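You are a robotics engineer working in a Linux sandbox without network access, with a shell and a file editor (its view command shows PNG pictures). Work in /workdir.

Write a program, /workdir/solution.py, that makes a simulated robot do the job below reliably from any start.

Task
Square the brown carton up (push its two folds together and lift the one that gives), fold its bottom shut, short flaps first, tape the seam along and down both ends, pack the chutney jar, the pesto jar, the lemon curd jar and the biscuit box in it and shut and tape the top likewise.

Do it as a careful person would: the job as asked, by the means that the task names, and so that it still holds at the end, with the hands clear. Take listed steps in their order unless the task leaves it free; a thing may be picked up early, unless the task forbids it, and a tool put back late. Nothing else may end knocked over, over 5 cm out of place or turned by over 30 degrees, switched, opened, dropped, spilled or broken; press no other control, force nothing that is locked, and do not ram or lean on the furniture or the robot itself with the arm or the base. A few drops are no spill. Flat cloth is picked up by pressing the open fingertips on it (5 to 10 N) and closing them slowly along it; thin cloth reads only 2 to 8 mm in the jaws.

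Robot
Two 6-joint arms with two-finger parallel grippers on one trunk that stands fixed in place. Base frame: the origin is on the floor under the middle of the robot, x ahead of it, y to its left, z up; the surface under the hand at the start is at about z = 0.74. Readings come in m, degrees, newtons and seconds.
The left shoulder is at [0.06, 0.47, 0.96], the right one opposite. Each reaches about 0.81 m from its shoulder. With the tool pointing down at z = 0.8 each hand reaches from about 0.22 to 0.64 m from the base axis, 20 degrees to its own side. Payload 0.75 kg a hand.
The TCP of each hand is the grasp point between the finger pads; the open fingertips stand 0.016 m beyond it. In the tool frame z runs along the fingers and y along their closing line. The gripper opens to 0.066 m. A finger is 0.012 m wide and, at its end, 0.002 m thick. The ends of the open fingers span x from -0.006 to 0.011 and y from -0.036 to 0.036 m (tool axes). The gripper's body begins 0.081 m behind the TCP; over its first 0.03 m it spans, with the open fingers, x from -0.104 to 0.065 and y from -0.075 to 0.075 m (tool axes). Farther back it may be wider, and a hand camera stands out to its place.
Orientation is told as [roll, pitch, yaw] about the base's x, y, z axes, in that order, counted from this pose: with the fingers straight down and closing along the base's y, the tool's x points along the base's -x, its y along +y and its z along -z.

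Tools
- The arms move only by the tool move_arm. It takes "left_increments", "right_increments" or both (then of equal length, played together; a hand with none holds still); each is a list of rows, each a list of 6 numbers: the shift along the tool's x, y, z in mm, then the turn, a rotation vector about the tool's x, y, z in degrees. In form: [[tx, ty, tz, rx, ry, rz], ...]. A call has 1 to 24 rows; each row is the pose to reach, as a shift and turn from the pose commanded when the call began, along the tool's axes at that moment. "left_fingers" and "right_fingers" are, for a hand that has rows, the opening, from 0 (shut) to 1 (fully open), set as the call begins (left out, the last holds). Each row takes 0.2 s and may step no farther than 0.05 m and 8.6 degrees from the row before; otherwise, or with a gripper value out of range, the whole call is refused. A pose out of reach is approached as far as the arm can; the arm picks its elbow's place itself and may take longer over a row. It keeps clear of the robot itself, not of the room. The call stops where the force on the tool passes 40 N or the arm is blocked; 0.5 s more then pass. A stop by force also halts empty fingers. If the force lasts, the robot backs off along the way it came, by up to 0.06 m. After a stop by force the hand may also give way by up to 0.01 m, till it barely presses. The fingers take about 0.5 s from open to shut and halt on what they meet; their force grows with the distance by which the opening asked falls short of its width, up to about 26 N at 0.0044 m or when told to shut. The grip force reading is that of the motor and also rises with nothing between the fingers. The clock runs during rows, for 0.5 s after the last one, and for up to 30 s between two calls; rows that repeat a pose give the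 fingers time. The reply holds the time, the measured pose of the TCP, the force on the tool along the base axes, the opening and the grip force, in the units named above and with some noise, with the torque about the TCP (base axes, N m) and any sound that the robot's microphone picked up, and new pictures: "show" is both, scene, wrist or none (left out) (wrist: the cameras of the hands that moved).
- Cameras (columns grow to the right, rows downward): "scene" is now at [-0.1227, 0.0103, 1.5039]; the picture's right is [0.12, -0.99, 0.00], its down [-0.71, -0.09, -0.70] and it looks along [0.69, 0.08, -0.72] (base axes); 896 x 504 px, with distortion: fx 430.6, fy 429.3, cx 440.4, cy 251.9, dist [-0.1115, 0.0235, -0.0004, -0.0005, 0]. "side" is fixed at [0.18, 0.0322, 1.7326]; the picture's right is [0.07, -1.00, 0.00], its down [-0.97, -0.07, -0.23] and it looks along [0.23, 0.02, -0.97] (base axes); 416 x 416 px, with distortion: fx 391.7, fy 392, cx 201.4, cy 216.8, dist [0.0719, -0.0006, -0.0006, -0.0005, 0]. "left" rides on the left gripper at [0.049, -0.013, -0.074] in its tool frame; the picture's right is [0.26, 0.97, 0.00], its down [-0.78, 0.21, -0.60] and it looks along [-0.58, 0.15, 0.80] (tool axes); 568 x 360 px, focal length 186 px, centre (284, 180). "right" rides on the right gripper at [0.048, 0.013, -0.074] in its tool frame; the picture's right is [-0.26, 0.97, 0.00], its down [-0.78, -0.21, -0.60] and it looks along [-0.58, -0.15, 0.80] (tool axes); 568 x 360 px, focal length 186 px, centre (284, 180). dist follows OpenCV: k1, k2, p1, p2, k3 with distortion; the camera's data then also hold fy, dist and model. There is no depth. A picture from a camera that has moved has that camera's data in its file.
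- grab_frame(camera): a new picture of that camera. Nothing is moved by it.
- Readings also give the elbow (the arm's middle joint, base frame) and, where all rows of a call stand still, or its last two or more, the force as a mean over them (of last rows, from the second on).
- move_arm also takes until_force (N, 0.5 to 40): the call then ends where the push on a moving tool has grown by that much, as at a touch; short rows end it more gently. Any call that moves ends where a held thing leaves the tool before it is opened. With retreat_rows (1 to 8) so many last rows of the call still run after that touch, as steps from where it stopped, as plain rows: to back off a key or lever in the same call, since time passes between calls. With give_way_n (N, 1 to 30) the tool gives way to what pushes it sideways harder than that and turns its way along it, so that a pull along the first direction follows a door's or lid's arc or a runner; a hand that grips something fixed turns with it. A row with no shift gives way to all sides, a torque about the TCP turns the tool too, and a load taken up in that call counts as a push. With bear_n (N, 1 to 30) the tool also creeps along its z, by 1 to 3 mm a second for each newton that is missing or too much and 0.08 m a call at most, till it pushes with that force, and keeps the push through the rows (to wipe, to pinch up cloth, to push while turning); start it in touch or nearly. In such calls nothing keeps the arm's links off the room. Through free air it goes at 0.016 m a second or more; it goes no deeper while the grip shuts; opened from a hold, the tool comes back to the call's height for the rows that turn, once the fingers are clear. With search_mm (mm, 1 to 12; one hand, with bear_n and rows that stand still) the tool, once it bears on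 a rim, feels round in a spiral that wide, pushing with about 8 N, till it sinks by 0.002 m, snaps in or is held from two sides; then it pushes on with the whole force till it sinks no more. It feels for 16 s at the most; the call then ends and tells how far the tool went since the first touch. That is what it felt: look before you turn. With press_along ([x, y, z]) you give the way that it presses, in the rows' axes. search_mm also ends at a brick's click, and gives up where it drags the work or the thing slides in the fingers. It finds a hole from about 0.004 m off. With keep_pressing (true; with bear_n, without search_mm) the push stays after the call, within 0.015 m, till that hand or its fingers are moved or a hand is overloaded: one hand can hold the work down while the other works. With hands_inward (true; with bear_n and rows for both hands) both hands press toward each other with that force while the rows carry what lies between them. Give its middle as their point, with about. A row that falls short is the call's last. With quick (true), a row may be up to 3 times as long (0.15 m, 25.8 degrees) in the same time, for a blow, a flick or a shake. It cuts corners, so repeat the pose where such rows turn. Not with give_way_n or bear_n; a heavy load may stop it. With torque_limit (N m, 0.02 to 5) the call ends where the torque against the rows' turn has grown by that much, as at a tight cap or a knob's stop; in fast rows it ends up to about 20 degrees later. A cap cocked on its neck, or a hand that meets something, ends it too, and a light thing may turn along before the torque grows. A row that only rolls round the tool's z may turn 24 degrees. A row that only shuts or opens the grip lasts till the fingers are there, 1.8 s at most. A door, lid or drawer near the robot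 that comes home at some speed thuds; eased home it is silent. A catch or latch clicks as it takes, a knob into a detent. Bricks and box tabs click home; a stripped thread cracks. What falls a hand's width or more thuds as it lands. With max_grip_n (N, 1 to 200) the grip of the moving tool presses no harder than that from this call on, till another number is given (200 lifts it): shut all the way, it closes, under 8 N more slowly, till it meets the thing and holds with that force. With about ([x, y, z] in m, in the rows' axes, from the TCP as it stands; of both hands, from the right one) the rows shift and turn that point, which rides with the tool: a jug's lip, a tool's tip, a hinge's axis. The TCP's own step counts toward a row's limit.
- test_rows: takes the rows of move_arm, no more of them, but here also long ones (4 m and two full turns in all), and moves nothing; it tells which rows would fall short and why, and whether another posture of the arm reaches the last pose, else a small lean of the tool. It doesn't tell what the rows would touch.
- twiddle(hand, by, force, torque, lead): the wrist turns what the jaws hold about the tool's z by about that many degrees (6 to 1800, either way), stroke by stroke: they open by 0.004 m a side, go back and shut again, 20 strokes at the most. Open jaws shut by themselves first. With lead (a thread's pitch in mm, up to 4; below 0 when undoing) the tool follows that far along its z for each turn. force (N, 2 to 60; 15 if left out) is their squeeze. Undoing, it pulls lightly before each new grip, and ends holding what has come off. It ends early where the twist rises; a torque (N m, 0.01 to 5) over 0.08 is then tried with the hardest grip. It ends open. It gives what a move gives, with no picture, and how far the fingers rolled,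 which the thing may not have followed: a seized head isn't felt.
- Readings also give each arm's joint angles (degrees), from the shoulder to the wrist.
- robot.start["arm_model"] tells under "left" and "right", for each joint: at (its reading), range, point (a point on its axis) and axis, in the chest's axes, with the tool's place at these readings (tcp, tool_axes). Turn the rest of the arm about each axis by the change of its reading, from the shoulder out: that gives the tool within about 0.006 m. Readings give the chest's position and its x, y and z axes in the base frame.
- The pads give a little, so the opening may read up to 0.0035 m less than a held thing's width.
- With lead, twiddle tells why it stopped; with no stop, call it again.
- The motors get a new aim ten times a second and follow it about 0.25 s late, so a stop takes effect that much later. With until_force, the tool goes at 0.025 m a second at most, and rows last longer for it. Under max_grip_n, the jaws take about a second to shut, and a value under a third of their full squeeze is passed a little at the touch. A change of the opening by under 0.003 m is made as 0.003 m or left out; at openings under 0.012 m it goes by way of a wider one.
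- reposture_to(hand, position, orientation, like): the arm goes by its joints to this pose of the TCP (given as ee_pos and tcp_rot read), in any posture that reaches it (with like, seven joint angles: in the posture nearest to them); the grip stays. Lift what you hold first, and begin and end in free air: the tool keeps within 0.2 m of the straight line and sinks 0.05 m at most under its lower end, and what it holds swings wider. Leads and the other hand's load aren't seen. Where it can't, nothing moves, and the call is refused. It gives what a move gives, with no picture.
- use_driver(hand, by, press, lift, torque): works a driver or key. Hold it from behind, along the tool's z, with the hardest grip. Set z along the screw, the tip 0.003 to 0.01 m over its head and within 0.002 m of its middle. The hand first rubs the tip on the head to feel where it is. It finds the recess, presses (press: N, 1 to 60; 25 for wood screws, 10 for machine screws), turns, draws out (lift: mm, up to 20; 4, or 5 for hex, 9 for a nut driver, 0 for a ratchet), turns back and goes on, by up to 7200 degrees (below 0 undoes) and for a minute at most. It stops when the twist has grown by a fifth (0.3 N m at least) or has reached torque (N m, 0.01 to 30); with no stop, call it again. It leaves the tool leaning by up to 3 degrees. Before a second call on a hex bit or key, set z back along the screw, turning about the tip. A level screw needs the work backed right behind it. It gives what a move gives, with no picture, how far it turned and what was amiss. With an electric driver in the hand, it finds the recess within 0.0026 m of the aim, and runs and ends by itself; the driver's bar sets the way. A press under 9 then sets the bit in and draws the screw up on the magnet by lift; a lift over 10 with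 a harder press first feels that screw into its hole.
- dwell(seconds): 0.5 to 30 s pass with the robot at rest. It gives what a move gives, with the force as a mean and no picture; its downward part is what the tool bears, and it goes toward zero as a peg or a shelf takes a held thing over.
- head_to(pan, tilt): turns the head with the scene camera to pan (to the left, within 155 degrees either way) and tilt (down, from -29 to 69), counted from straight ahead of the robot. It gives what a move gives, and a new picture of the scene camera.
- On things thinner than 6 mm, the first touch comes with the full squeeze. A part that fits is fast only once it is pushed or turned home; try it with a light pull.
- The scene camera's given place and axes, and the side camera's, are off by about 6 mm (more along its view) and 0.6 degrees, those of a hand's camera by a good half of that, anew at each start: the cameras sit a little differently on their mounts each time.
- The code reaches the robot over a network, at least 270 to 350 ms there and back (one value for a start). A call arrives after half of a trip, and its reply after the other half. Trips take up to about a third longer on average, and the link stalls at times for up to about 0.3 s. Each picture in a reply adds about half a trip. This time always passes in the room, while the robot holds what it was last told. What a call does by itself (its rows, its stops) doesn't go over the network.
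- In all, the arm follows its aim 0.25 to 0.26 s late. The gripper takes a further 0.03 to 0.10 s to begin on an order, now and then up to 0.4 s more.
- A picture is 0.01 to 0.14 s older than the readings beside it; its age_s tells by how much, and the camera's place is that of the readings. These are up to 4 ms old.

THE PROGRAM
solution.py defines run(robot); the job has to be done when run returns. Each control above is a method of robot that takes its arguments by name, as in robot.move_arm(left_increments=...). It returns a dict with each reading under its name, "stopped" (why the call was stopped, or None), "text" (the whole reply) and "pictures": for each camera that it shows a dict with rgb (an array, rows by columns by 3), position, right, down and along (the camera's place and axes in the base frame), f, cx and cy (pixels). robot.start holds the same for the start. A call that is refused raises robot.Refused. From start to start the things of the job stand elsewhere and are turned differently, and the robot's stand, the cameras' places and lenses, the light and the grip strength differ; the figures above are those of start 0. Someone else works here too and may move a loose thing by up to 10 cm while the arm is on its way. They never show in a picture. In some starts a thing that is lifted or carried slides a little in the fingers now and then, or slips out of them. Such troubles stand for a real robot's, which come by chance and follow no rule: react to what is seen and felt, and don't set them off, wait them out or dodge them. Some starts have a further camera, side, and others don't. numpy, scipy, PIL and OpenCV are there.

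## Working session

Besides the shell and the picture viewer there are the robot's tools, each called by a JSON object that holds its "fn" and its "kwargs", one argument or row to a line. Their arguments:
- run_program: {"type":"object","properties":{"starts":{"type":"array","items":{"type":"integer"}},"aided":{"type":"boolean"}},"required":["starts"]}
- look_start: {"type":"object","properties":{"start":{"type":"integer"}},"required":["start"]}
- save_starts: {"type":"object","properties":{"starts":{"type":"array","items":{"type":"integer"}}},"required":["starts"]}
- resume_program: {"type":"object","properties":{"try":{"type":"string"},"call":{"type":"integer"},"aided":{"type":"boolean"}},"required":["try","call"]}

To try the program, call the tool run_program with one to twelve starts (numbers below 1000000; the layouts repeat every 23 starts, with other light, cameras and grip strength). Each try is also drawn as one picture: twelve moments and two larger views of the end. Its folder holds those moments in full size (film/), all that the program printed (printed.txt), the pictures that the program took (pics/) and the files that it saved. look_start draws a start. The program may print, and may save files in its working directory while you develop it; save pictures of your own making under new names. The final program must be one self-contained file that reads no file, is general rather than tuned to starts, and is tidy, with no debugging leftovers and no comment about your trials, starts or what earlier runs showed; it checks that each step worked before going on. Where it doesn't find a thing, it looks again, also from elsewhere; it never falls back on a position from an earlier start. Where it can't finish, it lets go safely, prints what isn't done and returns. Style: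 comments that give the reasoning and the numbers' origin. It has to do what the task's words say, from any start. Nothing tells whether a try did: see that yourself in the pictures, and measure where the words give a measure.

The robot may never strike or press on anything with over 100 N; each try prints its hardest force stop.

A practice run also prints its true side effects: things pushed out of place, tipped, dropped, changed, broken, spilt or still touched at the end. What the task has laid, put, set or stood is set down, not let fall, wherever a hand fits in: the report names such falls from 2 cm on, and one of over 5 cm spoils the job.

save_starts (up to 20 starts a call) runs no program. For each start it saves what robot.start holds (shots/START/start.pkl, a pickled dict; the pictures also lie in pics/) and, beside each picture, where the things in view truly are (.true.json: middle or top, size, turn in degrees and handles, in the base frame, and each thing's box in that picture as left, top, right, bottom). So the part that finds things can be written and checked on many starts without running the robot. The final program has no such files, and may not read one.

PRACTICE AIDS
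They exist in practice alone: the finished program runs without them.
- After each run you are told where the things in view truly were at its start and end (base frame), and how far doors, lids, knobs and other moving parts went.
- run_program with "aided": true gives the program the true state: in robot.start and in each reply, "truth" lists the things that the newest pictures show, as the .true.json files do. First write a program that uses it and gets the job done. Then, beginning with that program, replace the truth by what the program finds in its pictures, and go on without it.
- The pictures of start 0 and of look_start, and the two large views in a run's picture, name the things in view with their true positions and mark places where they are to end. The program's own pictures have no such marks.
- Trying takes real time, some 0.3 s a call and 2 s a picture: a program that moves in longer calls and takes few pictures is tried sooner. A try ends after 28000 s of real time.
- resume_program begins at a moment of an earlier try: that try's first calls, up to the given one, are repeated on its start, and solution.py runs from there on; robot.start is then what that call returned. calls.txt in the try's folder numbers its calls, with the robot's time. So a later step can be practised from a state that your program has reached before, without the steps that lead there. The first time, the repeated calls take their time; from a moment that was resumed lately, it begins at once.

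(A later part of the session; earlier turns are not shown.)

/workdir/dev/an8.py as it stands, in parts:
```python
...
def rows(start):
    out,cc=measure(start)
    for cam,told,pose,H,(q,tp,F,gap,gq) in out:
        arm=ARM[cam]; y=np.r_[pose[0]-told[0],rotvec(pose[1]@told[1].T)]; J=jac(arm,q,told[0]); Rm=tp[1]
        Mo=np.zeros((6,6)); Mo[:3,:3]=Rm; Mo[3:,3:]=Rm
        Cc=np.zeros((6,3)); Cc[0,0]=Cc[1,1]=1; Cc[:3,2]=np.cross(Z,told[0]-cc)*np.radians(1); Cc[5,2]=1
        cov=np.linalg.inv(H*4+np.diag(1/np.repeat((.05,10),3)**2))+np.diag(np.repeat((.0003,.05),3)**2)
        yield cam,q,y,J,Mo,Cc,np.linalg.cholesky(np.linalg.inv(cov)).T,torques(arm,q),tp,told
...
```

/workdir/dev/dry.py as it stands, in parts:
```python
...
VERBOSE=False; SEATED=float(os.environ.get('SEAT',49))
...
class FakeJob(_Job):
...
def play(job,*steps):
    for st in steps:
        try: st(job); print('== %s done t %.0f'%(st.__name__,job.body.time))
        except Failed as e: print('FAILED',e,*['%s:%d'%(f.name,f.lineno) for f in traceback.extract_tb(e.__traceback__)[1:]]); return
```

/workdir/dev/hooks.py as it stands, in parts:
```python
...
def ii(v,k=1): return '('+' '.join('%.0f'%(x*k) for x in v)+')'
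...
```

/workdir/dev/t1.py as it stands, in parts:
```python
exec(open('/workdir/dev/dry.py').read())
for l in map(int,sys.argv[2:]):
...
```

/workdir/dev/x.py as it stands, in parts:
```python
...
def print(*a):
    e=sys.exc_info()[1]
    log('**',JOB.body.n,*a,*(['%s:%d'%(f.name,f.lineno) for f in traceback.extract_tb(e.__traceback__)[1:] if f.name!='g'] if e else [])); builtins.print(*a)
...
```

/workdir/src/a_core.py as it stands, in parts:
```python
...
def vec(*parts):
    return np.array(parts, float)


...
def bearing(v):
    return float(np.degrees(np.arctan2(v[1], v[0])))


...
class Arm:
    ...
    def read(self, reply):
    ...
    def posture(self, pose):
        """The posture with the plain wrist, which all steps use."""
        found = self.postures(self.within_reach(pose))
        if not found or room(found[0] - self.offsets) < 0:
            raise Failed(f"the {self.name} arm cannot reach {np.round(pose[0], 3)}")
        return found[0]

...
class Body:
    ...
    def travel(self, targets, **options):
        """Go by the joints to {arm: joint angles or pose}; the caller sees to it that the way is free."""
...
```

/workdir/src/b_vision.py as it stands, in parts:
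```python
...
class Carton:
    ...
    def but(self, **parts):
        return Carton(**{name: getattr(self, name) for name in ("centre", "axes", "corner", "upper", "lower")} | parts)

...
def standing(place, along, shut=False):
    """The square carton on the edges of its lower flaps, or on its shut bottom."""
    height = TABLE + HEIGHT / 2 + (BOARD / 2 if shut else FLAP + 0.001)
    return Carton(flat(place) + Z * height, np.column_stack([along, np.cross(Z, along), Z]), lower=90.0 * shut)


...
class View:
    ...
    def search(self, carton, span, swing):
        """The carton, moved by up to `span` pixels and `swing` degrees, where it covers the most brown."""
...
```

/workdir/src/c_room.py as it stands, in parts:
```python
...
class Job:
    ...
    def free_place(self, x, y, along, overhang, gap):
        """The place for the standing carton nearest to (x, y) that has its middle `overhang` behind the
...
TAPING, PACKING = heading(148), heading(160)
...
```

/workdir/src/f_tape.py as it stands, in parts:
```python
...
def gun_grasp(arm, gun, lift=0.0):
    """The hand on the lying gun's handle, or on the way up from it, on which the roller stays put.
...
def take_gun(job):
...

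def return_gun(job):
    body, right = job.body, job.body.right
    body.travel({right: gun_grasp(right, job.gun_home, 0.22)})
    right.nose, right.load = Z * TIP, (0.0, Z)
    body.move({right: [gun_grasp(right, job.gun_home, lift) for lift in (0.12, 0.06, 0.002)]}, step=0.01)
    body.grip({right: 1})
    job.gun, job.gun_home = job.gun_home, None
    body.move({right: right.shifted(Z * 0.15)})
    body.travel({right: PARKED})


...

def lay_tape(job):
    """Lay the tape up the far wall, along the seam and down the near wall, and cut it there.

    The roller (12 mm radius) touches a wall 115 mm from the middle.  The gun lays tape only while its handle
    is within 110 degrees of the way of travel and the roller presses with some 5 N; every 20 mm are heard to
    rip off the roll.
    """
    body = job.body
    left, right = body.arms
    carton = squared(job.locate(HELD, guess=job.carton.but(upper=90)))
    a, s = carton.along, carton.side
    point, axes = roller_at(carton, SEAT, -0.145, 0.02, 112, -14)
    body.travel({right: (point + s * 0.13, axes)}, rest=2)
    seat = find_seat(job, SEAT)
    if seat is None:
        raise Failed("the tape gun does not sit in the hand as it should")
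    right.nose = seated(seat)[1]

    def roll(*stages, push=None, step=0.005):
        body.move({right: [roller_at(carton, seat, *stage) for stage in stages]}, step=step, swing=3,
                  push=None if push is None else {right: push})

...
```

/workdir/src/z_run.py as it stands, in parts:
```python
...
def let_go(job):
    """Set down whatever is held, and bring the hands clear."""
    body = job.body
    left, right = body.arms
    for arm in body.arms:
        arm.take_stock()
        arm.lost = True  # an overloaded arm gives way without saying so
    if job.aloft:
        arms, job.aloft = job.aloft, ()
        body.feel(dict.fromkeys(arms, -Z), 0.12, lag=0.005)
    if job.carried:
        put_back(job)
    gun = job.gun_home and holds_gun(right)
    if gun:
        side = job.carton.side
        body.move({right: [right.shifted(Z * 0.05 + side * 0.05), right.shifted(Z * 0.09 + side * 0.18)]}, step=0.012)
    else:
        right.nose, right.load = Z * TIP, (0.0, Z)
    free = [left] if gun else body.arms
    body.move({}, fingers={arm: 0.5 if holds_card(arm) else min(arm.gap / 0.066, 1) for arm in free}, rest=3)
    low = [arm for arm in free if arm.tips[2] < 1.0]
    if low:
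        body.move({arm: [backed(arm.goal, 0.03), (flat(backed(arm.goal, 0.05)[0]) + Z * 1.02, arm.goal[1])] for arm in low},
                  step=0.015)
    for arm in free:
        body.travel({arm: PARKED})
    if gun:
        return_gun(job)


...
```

```bash
cd /workdir && cat > dev/t10.py <<'E'
"""gun travel clearances for all layouts"""
exec(open('/workdir/dev/dry.py').read())
os.environ['CL']='.2'; VERBOSE=True
import io,contextlib
for l in map(int,sys.argv[1:]) if sys.argv[1:] else range(23):
    j=FakeJob(l); o='%2d gun %s %3.0f'%(l,ii(j.gun[0][:2],1000),bearing(j.gun[1]))
    for C in standing(j.free_place(0.365,-0.09,TAPING,0.08,0.03),TAPING).but(upper=90),standing(j.free_place(0.34,-0.12,TAPING,0.065,0.03),TAPING,True).but(upper=90):
        j.carton=C; take_gun(j) if 0 else None
        f=io.StringIO()
        with contextlib.redirect_stdout(f): play(j,hold_seam,take_gun,lay_tape,return_gun)
        L=[x for x in f.getvalue().split('\n') if ' r ' in x]; T=[x for x in L if x.startswith(('lay_tape','swing_gun','return_gun'))]
        def worst(rows):
            g=lambda k,d:[float(m[1]) for x in rows for m in [re.search(k+r' ?(-?[\d.]+)',x)] if m] or [d]
            return 'box %3.0f plat %3.0f obst %3.0f hh %3.0f q5 %2.0f m%.2f'%(min(g('box',.2))*1000,min(g('plat',.2))*1000,min(g('obst',.2))*1000,min(g('hh',.03))*1000,min(g('q5',99)),max(g(' m',0)))
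        k=[i for i,x in enumerate(T) if x.startswith('return_gun') or (i>10 and x.startswith('swing_gun'))][0]; n=max(1,sum(x.startswith('swing_gun') for x in T[:6]))
        o+=' | in '+worst(T[:n])+' out '+worst(T[k:k+n])+(' FAILED' if 'FAILED' in f.getvalue() else '')
        if os.environ.get('V'): print('\n'.join(T[:n+1]+T[k-2:k+n]))
    print(re.sub(r' (obst|plat) +\d{2,3}| hh  30','',o))
E
V=1 python3 dev/t10.py 22 | cut -c1-150;  python3 dev/t10.py | cut -c1-170
```

```text
lay_tape:116 r   -8    8   89   59   83  -68 (495 -347 1102) room 9 q5 72 step 6 rad 0.40 sp 477 m0.79  box 0.089 plat 0.174 obst 0.077 table 0.137
lay_tape:133 r    3   38   62   65   81  -57 (595 -247 1015) room 32 q5 80 step 5 rad 0.41 sp 548 m1.02  box 0.095 obst 0.102 table 0.128
lay_tape:172 r   91   16   61  -43   79   20 (197 40 1159) room 47 q5 67 step 2 rad 0.43 sp 551 m0.87  box 0.032 plat 0.117 obst 0.130
lay_tape:173 r  113  -11   85  -49   97   33 (91 -129 1209) room 29 q5 80 step 6 rad 0.29 sp 537 m0.77  box 0.140
return_gun:67 r   -1   13   87    1   72  172 (511 -476 970) room 3 q5 72 step 4 rad 0.29 sp 484 m0.80  box -0.001 plat 0.115 obst 0.076 table 0.136
lay_tape:116 r  -13    8  103   60   80  -83 (470 -377 1029) room 9 q5 72 step 6 rad 0.38 sp 476 m0.79  box 0.096 plat 0.143 obst 0.074 table 0.133
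lay_tape:133 r   -1   45   69   68   83  -68 (583 -281 927) room 25 q5 79 step 5 rad 0.39 sp 530 m1.02  box 0.096 obst 0.045 table 0.044
lay_tape:172 r   95    9   85  -48   70   36 (172 10 1085) room 51 q5 61 step 2 rad 0.40 sp 484 m0.82  box 0.032 plat 0.044 obst 0.132 table 0.129
lay_tape:173 r  121  -17  104  -49   93   49 (66 -159 1135) room 33 q5 72 step 5 rad 0.27 sp 470 m0.69  box 0.140 plat 0.154 obst 0.192
return_gun:67 r   -1   13   87    1   72  172 (511 -476 970) room 3 q5 72 step 4 rad 0.28 sp 477 m0.80  box 0.046 plat 0.082 obst 0.076 table 0.136
22 gun (498 -478)   6 | in box  89 q5 72 m0.79 out box  -1 q5 72 m0.80 | in box  96 q5 72 m0.79 out box  46 q5 72 m0.80
 0 gun (514 -499) -14 | in box 127 q5 73 m0.83 out box 127 q5 73 m0.83 | in box 127 q5 73 m0.83 out box 151 q5 73 m0.83
 1 gun (455 -508) -10 | in box 127 q5 69 m0.71 out box 134 q5 69 m0.70 | in box 127 q5 69 m0.70 out box 155 q5 69 m0.70
 2 gun (501 -506)   5 | in box 100 q5 72 m0.80 out box   5 q5 72 m0.81 | in box 106 q5 72 m0.80 out box  47 q5 72 m0.81
 3 gun (563 -610)   3 | in box 126 q5 82 m0.99 out box  24 q5 82 m0.99 | in box 125 q5 80 m0.99 out box  66 q5 82 m0.99
 4 gun (452 -522)  -2 | in box 101 q5 69 m0.71 out box  12 q5 69 m0.70 | in box 106 q5 69 m0.70 out box  44 q5 69 m0.70
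 5 gun (385 -438)  -8 | in box 125 q5 67 m0.71 out box 108 q5 67 m0.53 | in box 124 q5 67 m0.67 out box 136 q5 67 m0.53
 6 gun (578 -513)  18 | in box 112 q5 82 m0.98 out box  13 q5 82 m0.99 | in box 115 q5 80 m0.98 out box  60 q5 82 m0.99
 7 gun (468 -512)  -9 | in box 127 q5 70 m0.73 out box 135 q5 70 m0.73 | in box 127 q5 70 m0.73 out box 158 q5 70 m0.73
 8 gun (471 -537)  23 | in box 113 q5 72 m0.75 out box  17 q5 71 m0.75 | in box 114 q5 72 m0.75 out box  43 q5 71 m0.75
 9 gun (474 -561)  -1 | in box 112 q5 71 m0.76 out box  12 q5 71 m0.76 | in box 115 q5 71 m0.76 out box  48 q5 71 m0.76
10 gun (586 -601) -14 | in box 127 q5 85 m1.02 out box 141 q5 85 m1.04 | in box 127 q5 80 m1.03 out box 171 q5 85 m1.04
11 gun (446 -603)  21 | in box 124 q5 72 m0.73 out box  37 q5 72 m0.73 | in box 122 q5 72 m0.73 out box  57 q5 72 m0.73
12 gun (482 -531) -23 | in box 127 q5 71 m0.77 out box 135 q5 71 m0.77 | in box 127 q5 71 m0.76 out box 157 q5 71 m0.77
13 gun (491 -513) -17 | in box 127 q5 72 m0.78 out box 131 q5 71 m0.78 | in box 127 q5 72 m0.78 out box 154 q5 71 m0.78
14 gun (508 -503) -10 | in box 127 q5 73 m0.82 out box 127 q5 72 m0.82 | in box 127 q5 73 m0.82 out box 151 q5 72 m0.82
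15 gun (456 -510)  -2 | in box  97 q5 69 m0.73 out box  10 q5 69 m0.70 | in box 101 q5 69 m0.71 out box  45 q5 69 m0.70
16 gun (467 -485)  12 | in box  87 q5 70 m0.74 out box   4 q5 70 m0.72 | in box  93 q5 70 m0.72 out box  42 q5 70 m0.72
17 gun (456 -512)   8 | in box  99 q5 69 m0.71 out box   9 q5 69 m0.70 | in box 104 q5 69 m0.70 out box  42 q5 69 m0.70
18 gun (521 -618)  14 | in box 126 q5 78 m0.90 out box  25 q5 78 m0.91 | in box 124 q5 78 m0.90 out box  58 q5 78 m0.91
19 gun (516 -500)   2 | in box 100 q5 73 m0.84 out box   2 q5 73 m0.84 | in box 106 q5 73 m0.84 out box  49 q5 73 m0.84
20 gun (534 -485)   1 | in box  98 q5 75 m0.88 out box   4 q5 75 m0.88 | in box 105 q5 75 m0.88 out box  51 q5 75 m0.88
21 gun (487 -448)  25 | in box  75 q5 72 m0.77 out box  -1 q5 71 m0.77 | in box  86 q5 72 m0.77 out box  40 q5 71 m0.77
22 gun (498 -478)   6 | in box  89 q5 72 m0.79 out box  -1 q5 72 m0.80 | in box  96 q5 72 m0.79 out box  46 q5 72 m0.80
```

```bash
cd /workdir && cat > dev/ed.py <<'E'
def sub(p,*pairs):
    p='/workdir/src/'+p; s=open(p).read()
    for a,b in pairs:
        assert s.count(a)==1,(p,a,s.count(a)); s=s.replace(a,b)
    open(p,'w').write(s)
E
python3 - <<'E'
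exec(open('/workdir/dev/ed.py').read())
sub('f_tape.py',
 ('''def return_gun(job):
    body, right = job.body, job.body.right
    body.travel({right: gun_grasp(right, job.gun_home, 0.22)})
''','''def swing_gun(body, pose):
    """The held gun stands out by 0.2 m: it makes its turns with the arm raised, well over the carton."""
    q = body.right.posture(pose)
    body.travel({body.right: vec(q[0], -9, 85, *q[3:])})
    body.travel({body.right: q}, rest=2)


def return_gun(job):
    body, right = job.body, job.body.right
    swing_gun(body, gun_grasp(right, job.gun_home, 0.22))
'''),
 ("    body.travel({right: (point + s * 0.13, axes)}, rest=2)\n","    swing_gun(body, (point + s * 0.13, axes))\n"))
E
python3 dev/t10.py 2 5 10 21 22 | cut -c1-170; W=120 ./L 117_start52 "^#[67].*seat|  tape #[67]"; ./TT 117_start52 640 722 | cut -c1-150
```

```text
 2 gun (501 -506)   5 | in box 127 q5 72 m0.80 out box 110 q5 72 m0.81 | in box 127 q5 72 m0.80 out box 135 q5 72 m0.81
 5 gun (385 -438)  -8 | in box 127 q5 67 m0.71 out box 170 q5 67 m0.58 | in box 127 q5 67 m0.67 out box 170 q5 67 m0.58
10 gun (586 -601) -14 | in box 127 q5 85 m1.02 out box 200 q5 85 m1.04 | in box 127 q5 80 m1.02 out box 200 q5 85 m1.04
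21 gun (487 -448)  25 | in box 102 q5 72 m0.77 out box 108 q5 71 m0.77 | in box 127 q5 72 m0.77 out box 135 q5 71 m0.77
22 gun (498 -478)   6 | in box 122 q5 72 m0.79 out box 110 q5 72 m0.80 | in box 127 q5 72 m0.79 out box 136 q5 72 m0.80
---- 117_start52
#630 gun  55 53 53 tool(8 -1 -10) seat 51.8 -10.1 gap 21.6
#637 seat 54.6 dz -20 114 113 112 tool(2 1 -18) seat 51.7 -9.9
#662 seat None dz None phi 84 84 84 tool(4 2 2) seat 52.0 -11.4
  tape #728 (84 80 82 80 82 79 77 48 4 2)
  tape #740 (82 80 81 80 82 78 78 47 3 1)
#762 gun  55 53 53 tool(6 -1 -11) seat 51.7 -10.6 gap 21.6
#771 seat 55.6 dz -23 14 113 113 tool(1 3 -21) seat 52.6 -10.6
#796 seat None dz None phi 84 85 84 tool(3 3 2) seat 52.9 -11.6
15:34
640 59 F(14 0 -6) g21.6 lz 8 C 359 -113 149 T(-130 7 -48) R(-131 6 -46) G(-130 1 -38) p125 
642 59 F(8 -0 -8) g21.6 lz 5 C 359 -113 149 T(-129 3 -45) R(-130 3 -43) G(-130 1 -38) p125 
644 62 F(14 1 -7) g21.6 lz 3 C 359 -113 149 T(-130 4 -44) R(-130 3 -41) G(-128 1 -38) p125 
646 64 F(17 -3 -7) g21.9 lz 1 C 359 -113 149 T(-115 3 -47) R(-111 3 -40) G(-112 1 -38) p123 r
648 62 F(-8 -1 -4) g21.9 lz -1 C 359 -113 149 T(-133 5 -27) R(-129 3 -20) G(-128 1 -21) p123 
650 64 F(17 -2 -6) g21.9 lz 5 C 359 -113 149 T(-115 3 -36) R(-108 2 -26) G(-112 1 -21) p122 r
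652 62 F(-11 -1 -4) g21.9 lz 1 C 359 -113 149 T(-137 4 -12) R(-131 5 -3) G(-128 1 -2) p122 
654 64 F(16 -2 -6) g21.9 lz 6 C 359 -113 149 T(-114 5 -17) R(-108 4 -8) G(-112 1 -2) p122 r
656 67 F(-10 -0 -4) g21.9 lz 1 C 359 -113 149 T(-134 5 -8) R(-129 4 1) G(-125 1 2) p122 
658 68 F(11 2 -2) g21.9 lz 23 C 359 -113 149 T(-109 6 8) R(-104 4 14) G(-85 1 24) p100 
660 68 F(2 1 -8) g21.6 lz 3 C 359 -113 149 T(-87 4 17) R(-84 1 21) G(-85 1 24) p84 
663 70 F(3 2 -8) g21.6 lz 2 C 359 -113 149 T(-87 3 18) R(-85 1 22) G(-85 1 24) p84 
665 70 F(5 5 -6) g21.6 lz 1 C 359 -113 149 T(-86 1 19) R(-84 -0 24) G(-85 1 24) p84 
667 72 F(4 2 14) g21.6 lz -8 C 359 -113 149 T(-83 2 13) R(-87 -7 16) G(-85 1 8) p85 r
669 73 F(2 -1 7) g21.9 lz -5 C 359 -113 149 T(2 7 14) R(-7 -2 14) G(-5 0 8) p103 r
681 85 F(4 4 10) g21.9 lz -43 C 359 -113 149 T(37 9 14) R(31 -5 16) G(95 -1 8) p81 rr
683 85 F(0 -5 4) g21.9 lz -18 C 359 -113 149 T(56 12 13) R(62 -2 12) G(95 -1 8) p54 r
685 85 F(1 -8 0) g21.9 lz -0 C 359 -113 149 T(82 14 13) R(88 -0 11) G(95 -1 8) p44 
687 86 F(1 -6 -3) g21.6 lz 5 C 359 -113 149 T(134 19 -2) R(133 2 1) G(130 -1 10) p36 
689 90 F(4 -12 -2) g21.6 lz 4 C 359 -113 149 T(135 20 -7) R(135 1 -6) G(135 -1 -0) p16 
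691 92 F(-9 15 -7) g21.9 lz 6 C 359 -113 149 T(118 21 -19) R(114 1 -11) G(111 -1 -2) p19 
693 92 F(-5 2 -2) g21.9 lz 5 C 359 -113 149 T(118 21 -23) R(114 1 -15) G(111 -1 -7) p19 
695 92 F(-5 2 -0) g21.9 lz 4 C 359 -113 149 T(117 20 -27) R(114 1 -20) G(111 -1 -12) p19 
697 92 F(-4 -2 -1) g21.9 lz 5 C 359 -113 149 T(117 20 -34) R(113 2 -24) G(111 -1 -17) p19 
699 92 F(-3 -3 -0) g21.9 lz 5 C 359 -113 149 T(117 20 -38) R(113 2 -29) G(111 -1 -22) p19 
701 92 F(-4 3 0) g21.9 lz 4 C 359 -113 149 T(117 20 -41) R(113 2 -33) G(111 -1 -27) p19 
703 92 F(-4 3 -0) g21.9 lz 3 C 359 -113 149 T(118 22 -47) R(113 2 -38) G(111 -1 -32) p20 
705 95 F(-6 13 -8) g21.9 lz 6 C 359 -113 149 T(118 21 -56) R(112 1 -47) G(113 -1 -40) p24 
707 96 F(-3 12 -5) g22.1 lz 6 C 359 -113 149 T(125 17 -52) R(110 1 -44) G(115 -1 -40) p59 snap
709 96 F(-4 11 -5) g22.1 lz 3 C 359 -113 149 T(123 14 -51) R(111 -0 -43) G(115 -1 -40) p60 
711 97 F(-1 2 -9) g22.1 lz 6 C 359 -113 149 T(159 14 48) R(146 -1 54) G(145 -1 60) p65 
713 98 F(-3 7 -1) g22.1 lz 6 C 359 -113 149 T(158 213 97) R(150 198 104) G(147 199 110) p65 
719 92 F(-5 -3 -5) g21.9 lz -48  r(513 -171 868) lag 
720 92 F(-11 1 -6) g21.9 lz 0  r(712 -510 846) lag 
721 94 F(2 -1 2) g21.9 lz -1  r(526 -529 753) lag 
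722 95 F(1 -1 1) g65.9 lz 1  r(524 -530 751) lag 
```

```bash
cd /workdir && cat > TS <<'E'
#!/bin/bash
# TS run : per tape pass, lateral true-read offset and seat at key points
python3 - "$@" <<'P'
import sys,re,glob
for d in sorted(glob.glob('/workdir/runs/%s*/'%sys.argv[1])):
    L=open(d+'trace.txt').read().split('\n'); rows=[]; last=-99
    heard={int(m[1]):m[2] for m in re.finditer(r'\[(\d+)\] heard: ([^\n]*)',open(d+'log.txt').read())}
    for i,l in enumerate(L[:-1]):
        m=re.search(r'roller\((.*?)\) read\((.*?)\) goal\((.*?)\) phi (\S+).*seat (\S+) (\S+)',L[i+1])
        if m and l[:1].isdigit():
            n=int(l.split()[0]); T,R,G=([int(x) for x in m[k].split()] for k in(1,2,3))
            if n-last>30: rows.append([])
            last=n; rows[-1].append((n,T,R,G,m[4],m[5],m[6],heard.get(n,''),re.search(r'r\(.* g([\d.]+)',l)))
    for r in rows:
        o=d.split('/')[-2][4:]+' #%d'%r[0][0]
        pick=[[x for x in r if x[3][0]<-125 and x[3][2]<-30 and abs(x[3][1])<20][:1],[x for x in r if x[3][0]==-85 and x[3][2]==24][-1:],[x for x in r if abs(x[3][0]+5)<4][:1],[x for x in r if 85<x[3][0]<100][-1:],[x for x in r if 105<x[3][0]<115 and x[3][2]<0][:1]]
        for p in pick:
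            if p: x=p[0]; o+=' | T%d R%d %s %s'%(x[1][1],x[2][1],x[5],x[6])
        print(o,'rips',sum(x[7].count('rip') for x in r),'snap',sum(x[7].count('snap') for x in r))
P
E
chmod +x TS; ./TS 117; ./TS 111; grep -h "seat .* dz" runs/117*/log.txt | cut -c1-80
```

```text
start22 #292 | T3 R3 49.4 -10.5 | T1 R-2 48.5 -11.9 | T1 R-2 48.2 -9.8 | T8 R2 47.0 -11.0 | T5 R1 47.7 -8.9 rips 13 snap 1
start47 #279 | T3 R4 52.6 -10.5 | T-8 R-2 52.0 -9.9 | T-4 R3 53.2 -12.8 | T-6 R-1 52.9 -9.6 rips 15 snap 1
start48 #406 | T2 R3 49.1 -10.4 | T-8 R1 48.5 -11.3 | T-2 R-2 45.3 -9.9 | T-4 R-4 45.7 -12.0 | T-3 R-6 44.6 -9.3 rips 14 snap 1
start48 #776 | T3 R1 49.2 -10.9 | T3 R0 48.9 -10.8 | T8 R-1 46.8 -8.1 | T13 R1 46.2 -12.2 | T10 R1 47.6 -7.6 rips 14 snap 1
start5 #551 | T10 R4 51.0 -9.8 | T-2 R1 50.5 -10.5 | T2 R4 50.4 -9.6 | T0 R2 50.6 -10.1 | T2 R3 49.8 -7.1 rips 15 snap 1
start5 #916 | T5 R2 50.3 -10.0 | T-4 R-2 49.9 -10.6 | T-1 R1 49.6 -9.0 | T1 R2 49.7 -10.9 | T4 R5 50.4 -6.1 rips 14 snap 1
start52 #262 | T9 R8 53.7 -10.6 | T-2 R2 53.8 -11.0 | T-1 R2 53.5 -10.0 | T4 R6 54.5 -11.0 | T1 R2 54.2 -8.9 rips 15 snap 1
start52 #633 | T5 R4 51.4 -10.2 | T1 R0 52.4 -11.3 | T7 R-2 49.7 -8.2 | T14 R0 49.5 -12.3 | T21 R1 48.5 -8.0 rips 8 snap 1
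start52 #767 | T6 R4 51.7 -10.3 | T2 R1 52.9 -11.3 | T4 R-6 50.5 -8.8 | T14 R0 50.2 -11.8 | T19 R3 49.9 -8.5 rips 10 snap 1
start52 #901 | T6 R4 50.5 -10.6 | T9 R-1 48.5 -9.3 | T14 R-1 48.4 -11.7 | T19 R2 48.1 -8.9 rips 9 snap 1
start52 #1035 | T4 R3 51.0 -10.3 | T3 R1 52.0 -11.0 | T3 R-6 49.6 -9.3 | T14 R0 49.0 -12.3 | T21 R1 47.9 -8.2 rips 8 snap 1
start47 #280 | T3 R4 52.1 -10.1 | T-2 R-2 51.9 -10.2 | T7 R6 52.5 -12.4 | T8 R5 52.3 -10.1 rips 14 snap 1
start48 #290 | T1 R2 49.3 -10.7 | T37 R13 40.6 -26.6 rips 3 snap 0
start49 #308 | T3 R4 48.8 -10.4 | T3 R-1 47.3 -8.2 | T7 R5 48.7 -13.4 | T10 R4 48.0 -9.0 rips 14 snap 1
start49 #649 | T2 R1 50.2 -10.0 | T-2 R-2 50.4 -8.9 | T6 R1 49.9 -13.2 | T7 R3 50.4 -8.1 rips 14 snap 2
start52 #273 | T0 R2 51.0 -10.5 | T3 R-1 49.6 -8.5 | T4 R0 51.0 -12.1 | T5 R-1 50.7 -8.2 rips 13 snap 1
start52 #640 | T1 R1 51.2 -10.5 rips 0 snap 0
start52 #723 | T3 R3 51.0 -10.3 rips 0 snap 0
start52 #806 | T3 R5 50.7 -10.2 rips 1 snap 0
start53 #276 | T5 R5 49.6 -10.2 | T0 R0 49.1 -9.8 | T-1 R1 50.1 -10.6 | T1 R3 50.0 -9.4 rips 14 snap 1
start53 #642 | T5 R3 48.4 -10.7 | T1 R-2 47.9 -9.6 | T1 R-1 48.4 -11.5 | T3 R1 48.4 -9.4 rips 15 snap 2
start62 #367 | T4 R2 51.0 -10.3 rips 2 snap 0
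start67 #291 | T2 R2 50.9 -10.8 | T21 R-1 43.4 -7.0 rips 3 snap 1
start67 #374 | T4 R3 50.1 -10.9 | T3 R1 49.3 -10.1 | T11 R5 48.8 -13.8 | T8 R6 50.6 -9.2 rips 14 snap 1
start67 #718 | T6 R3 50.5 -10.3 | T3 R-2 50.2 -6.9 | T7 R0 50.4 -14.2 | T10 R2 50.8 -8.6 rips 13 snap 2
#296 seat 50.6 dz -5 13 113 113 tool(-1 2 -4) seat 49.1 -10.8
#321 seat None dz None hi 84 85 84 tool(-1 3 3) seat 48.4 -11.2
#283 seat 56.2 dz -25 4 113 113 tool(-3 4 -25) seat 53.0 -10.4
#308 seat 54.0 dz 8 hi 84 85 84 tool(-1 4 0) seat 52.2 -11.9
#410 seat 49.3 dz -1 13 112 113 tool(-3 3 -1) seat 48.5 -10.2
#435 seat 46.2 dz 11 hi 84 84 84 tool(-1 5 2) seat 48.0 -11.3
#780 seat 50.6 dz -5 13 113 113 tool(-3 3 -4) seat 49.5 -10.3
#805 seat None dz None hi 85 85 84 tool(-1 4 2) seat 49.1 -11.1
#555 seat 53.7 dz -16 14 113 113 tool(-8 5 -9) seat 50.7 -10.2
#588 seat 50.9 dz 10 hi 85 85 84 tool(-5 5 7) seat 50.1 -10.5
#920 seat 52.8 dz -13 14 113 113 tool(-3 4 -8) seat 50.0 -10.2
#945 seat 50.6 dz 8 hi 85 85 84 tool(-4 5 3) seat 50.3 -10.8
#266 seat 57.4 dz -30 4 113 112 tool(-4 1 -27) seat 53.8 -10.3
#291 seat 55.6 dz 7 hi 84 85 84 tool(-4 3 1) seat 54.0 -11.6
#637 seat 54.6 dz -20 114 113 112 tool(2 1 -18) seat 51.7 -9.9
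#662 seat None dz None phi 84 84 84 tool(4 2 2) seat 52.0 -11.4
#771 seat 55.6 dz -23 14 113 113 tool(1 3 -21) seat 52.6 -10.6
#796 seat None dz None phi 84 85 84 tool(3 3 2) seat 52.9 -11.6
#905 seat 53.4 dz -15 14 113 112 tool(1 2 -13) seat 50.8 -10.2
#930 seat None dz None phi 85 85 84 tool(1 1 2) seat 50.9 -10.9
#1039 seat 54.3 dz -19 114 113 112 tool(3 3 -16) seat 51.4 -9.9
#1064 seat None dz None phi 84 85 84 tool(5 5 2) seat 51.7 -11.7
```

```bash
cd /workdir; wc -l src/*.py dev/x.py dev/hooks.py
```

```text
   366 src/a_core.py
   316 src/b_vision.py
   129 src/b_vision2.py
   197 src/c_room.py
   365 src/d_square.py
   252 src/e_flaps.py
   219 src/f_tape.py
   105 src/g_turn.py
   183 src/h_pack.py
    82 src/z_run.py
    29 dev/x.py
   131 dev/hooks.py
  2374 total
```

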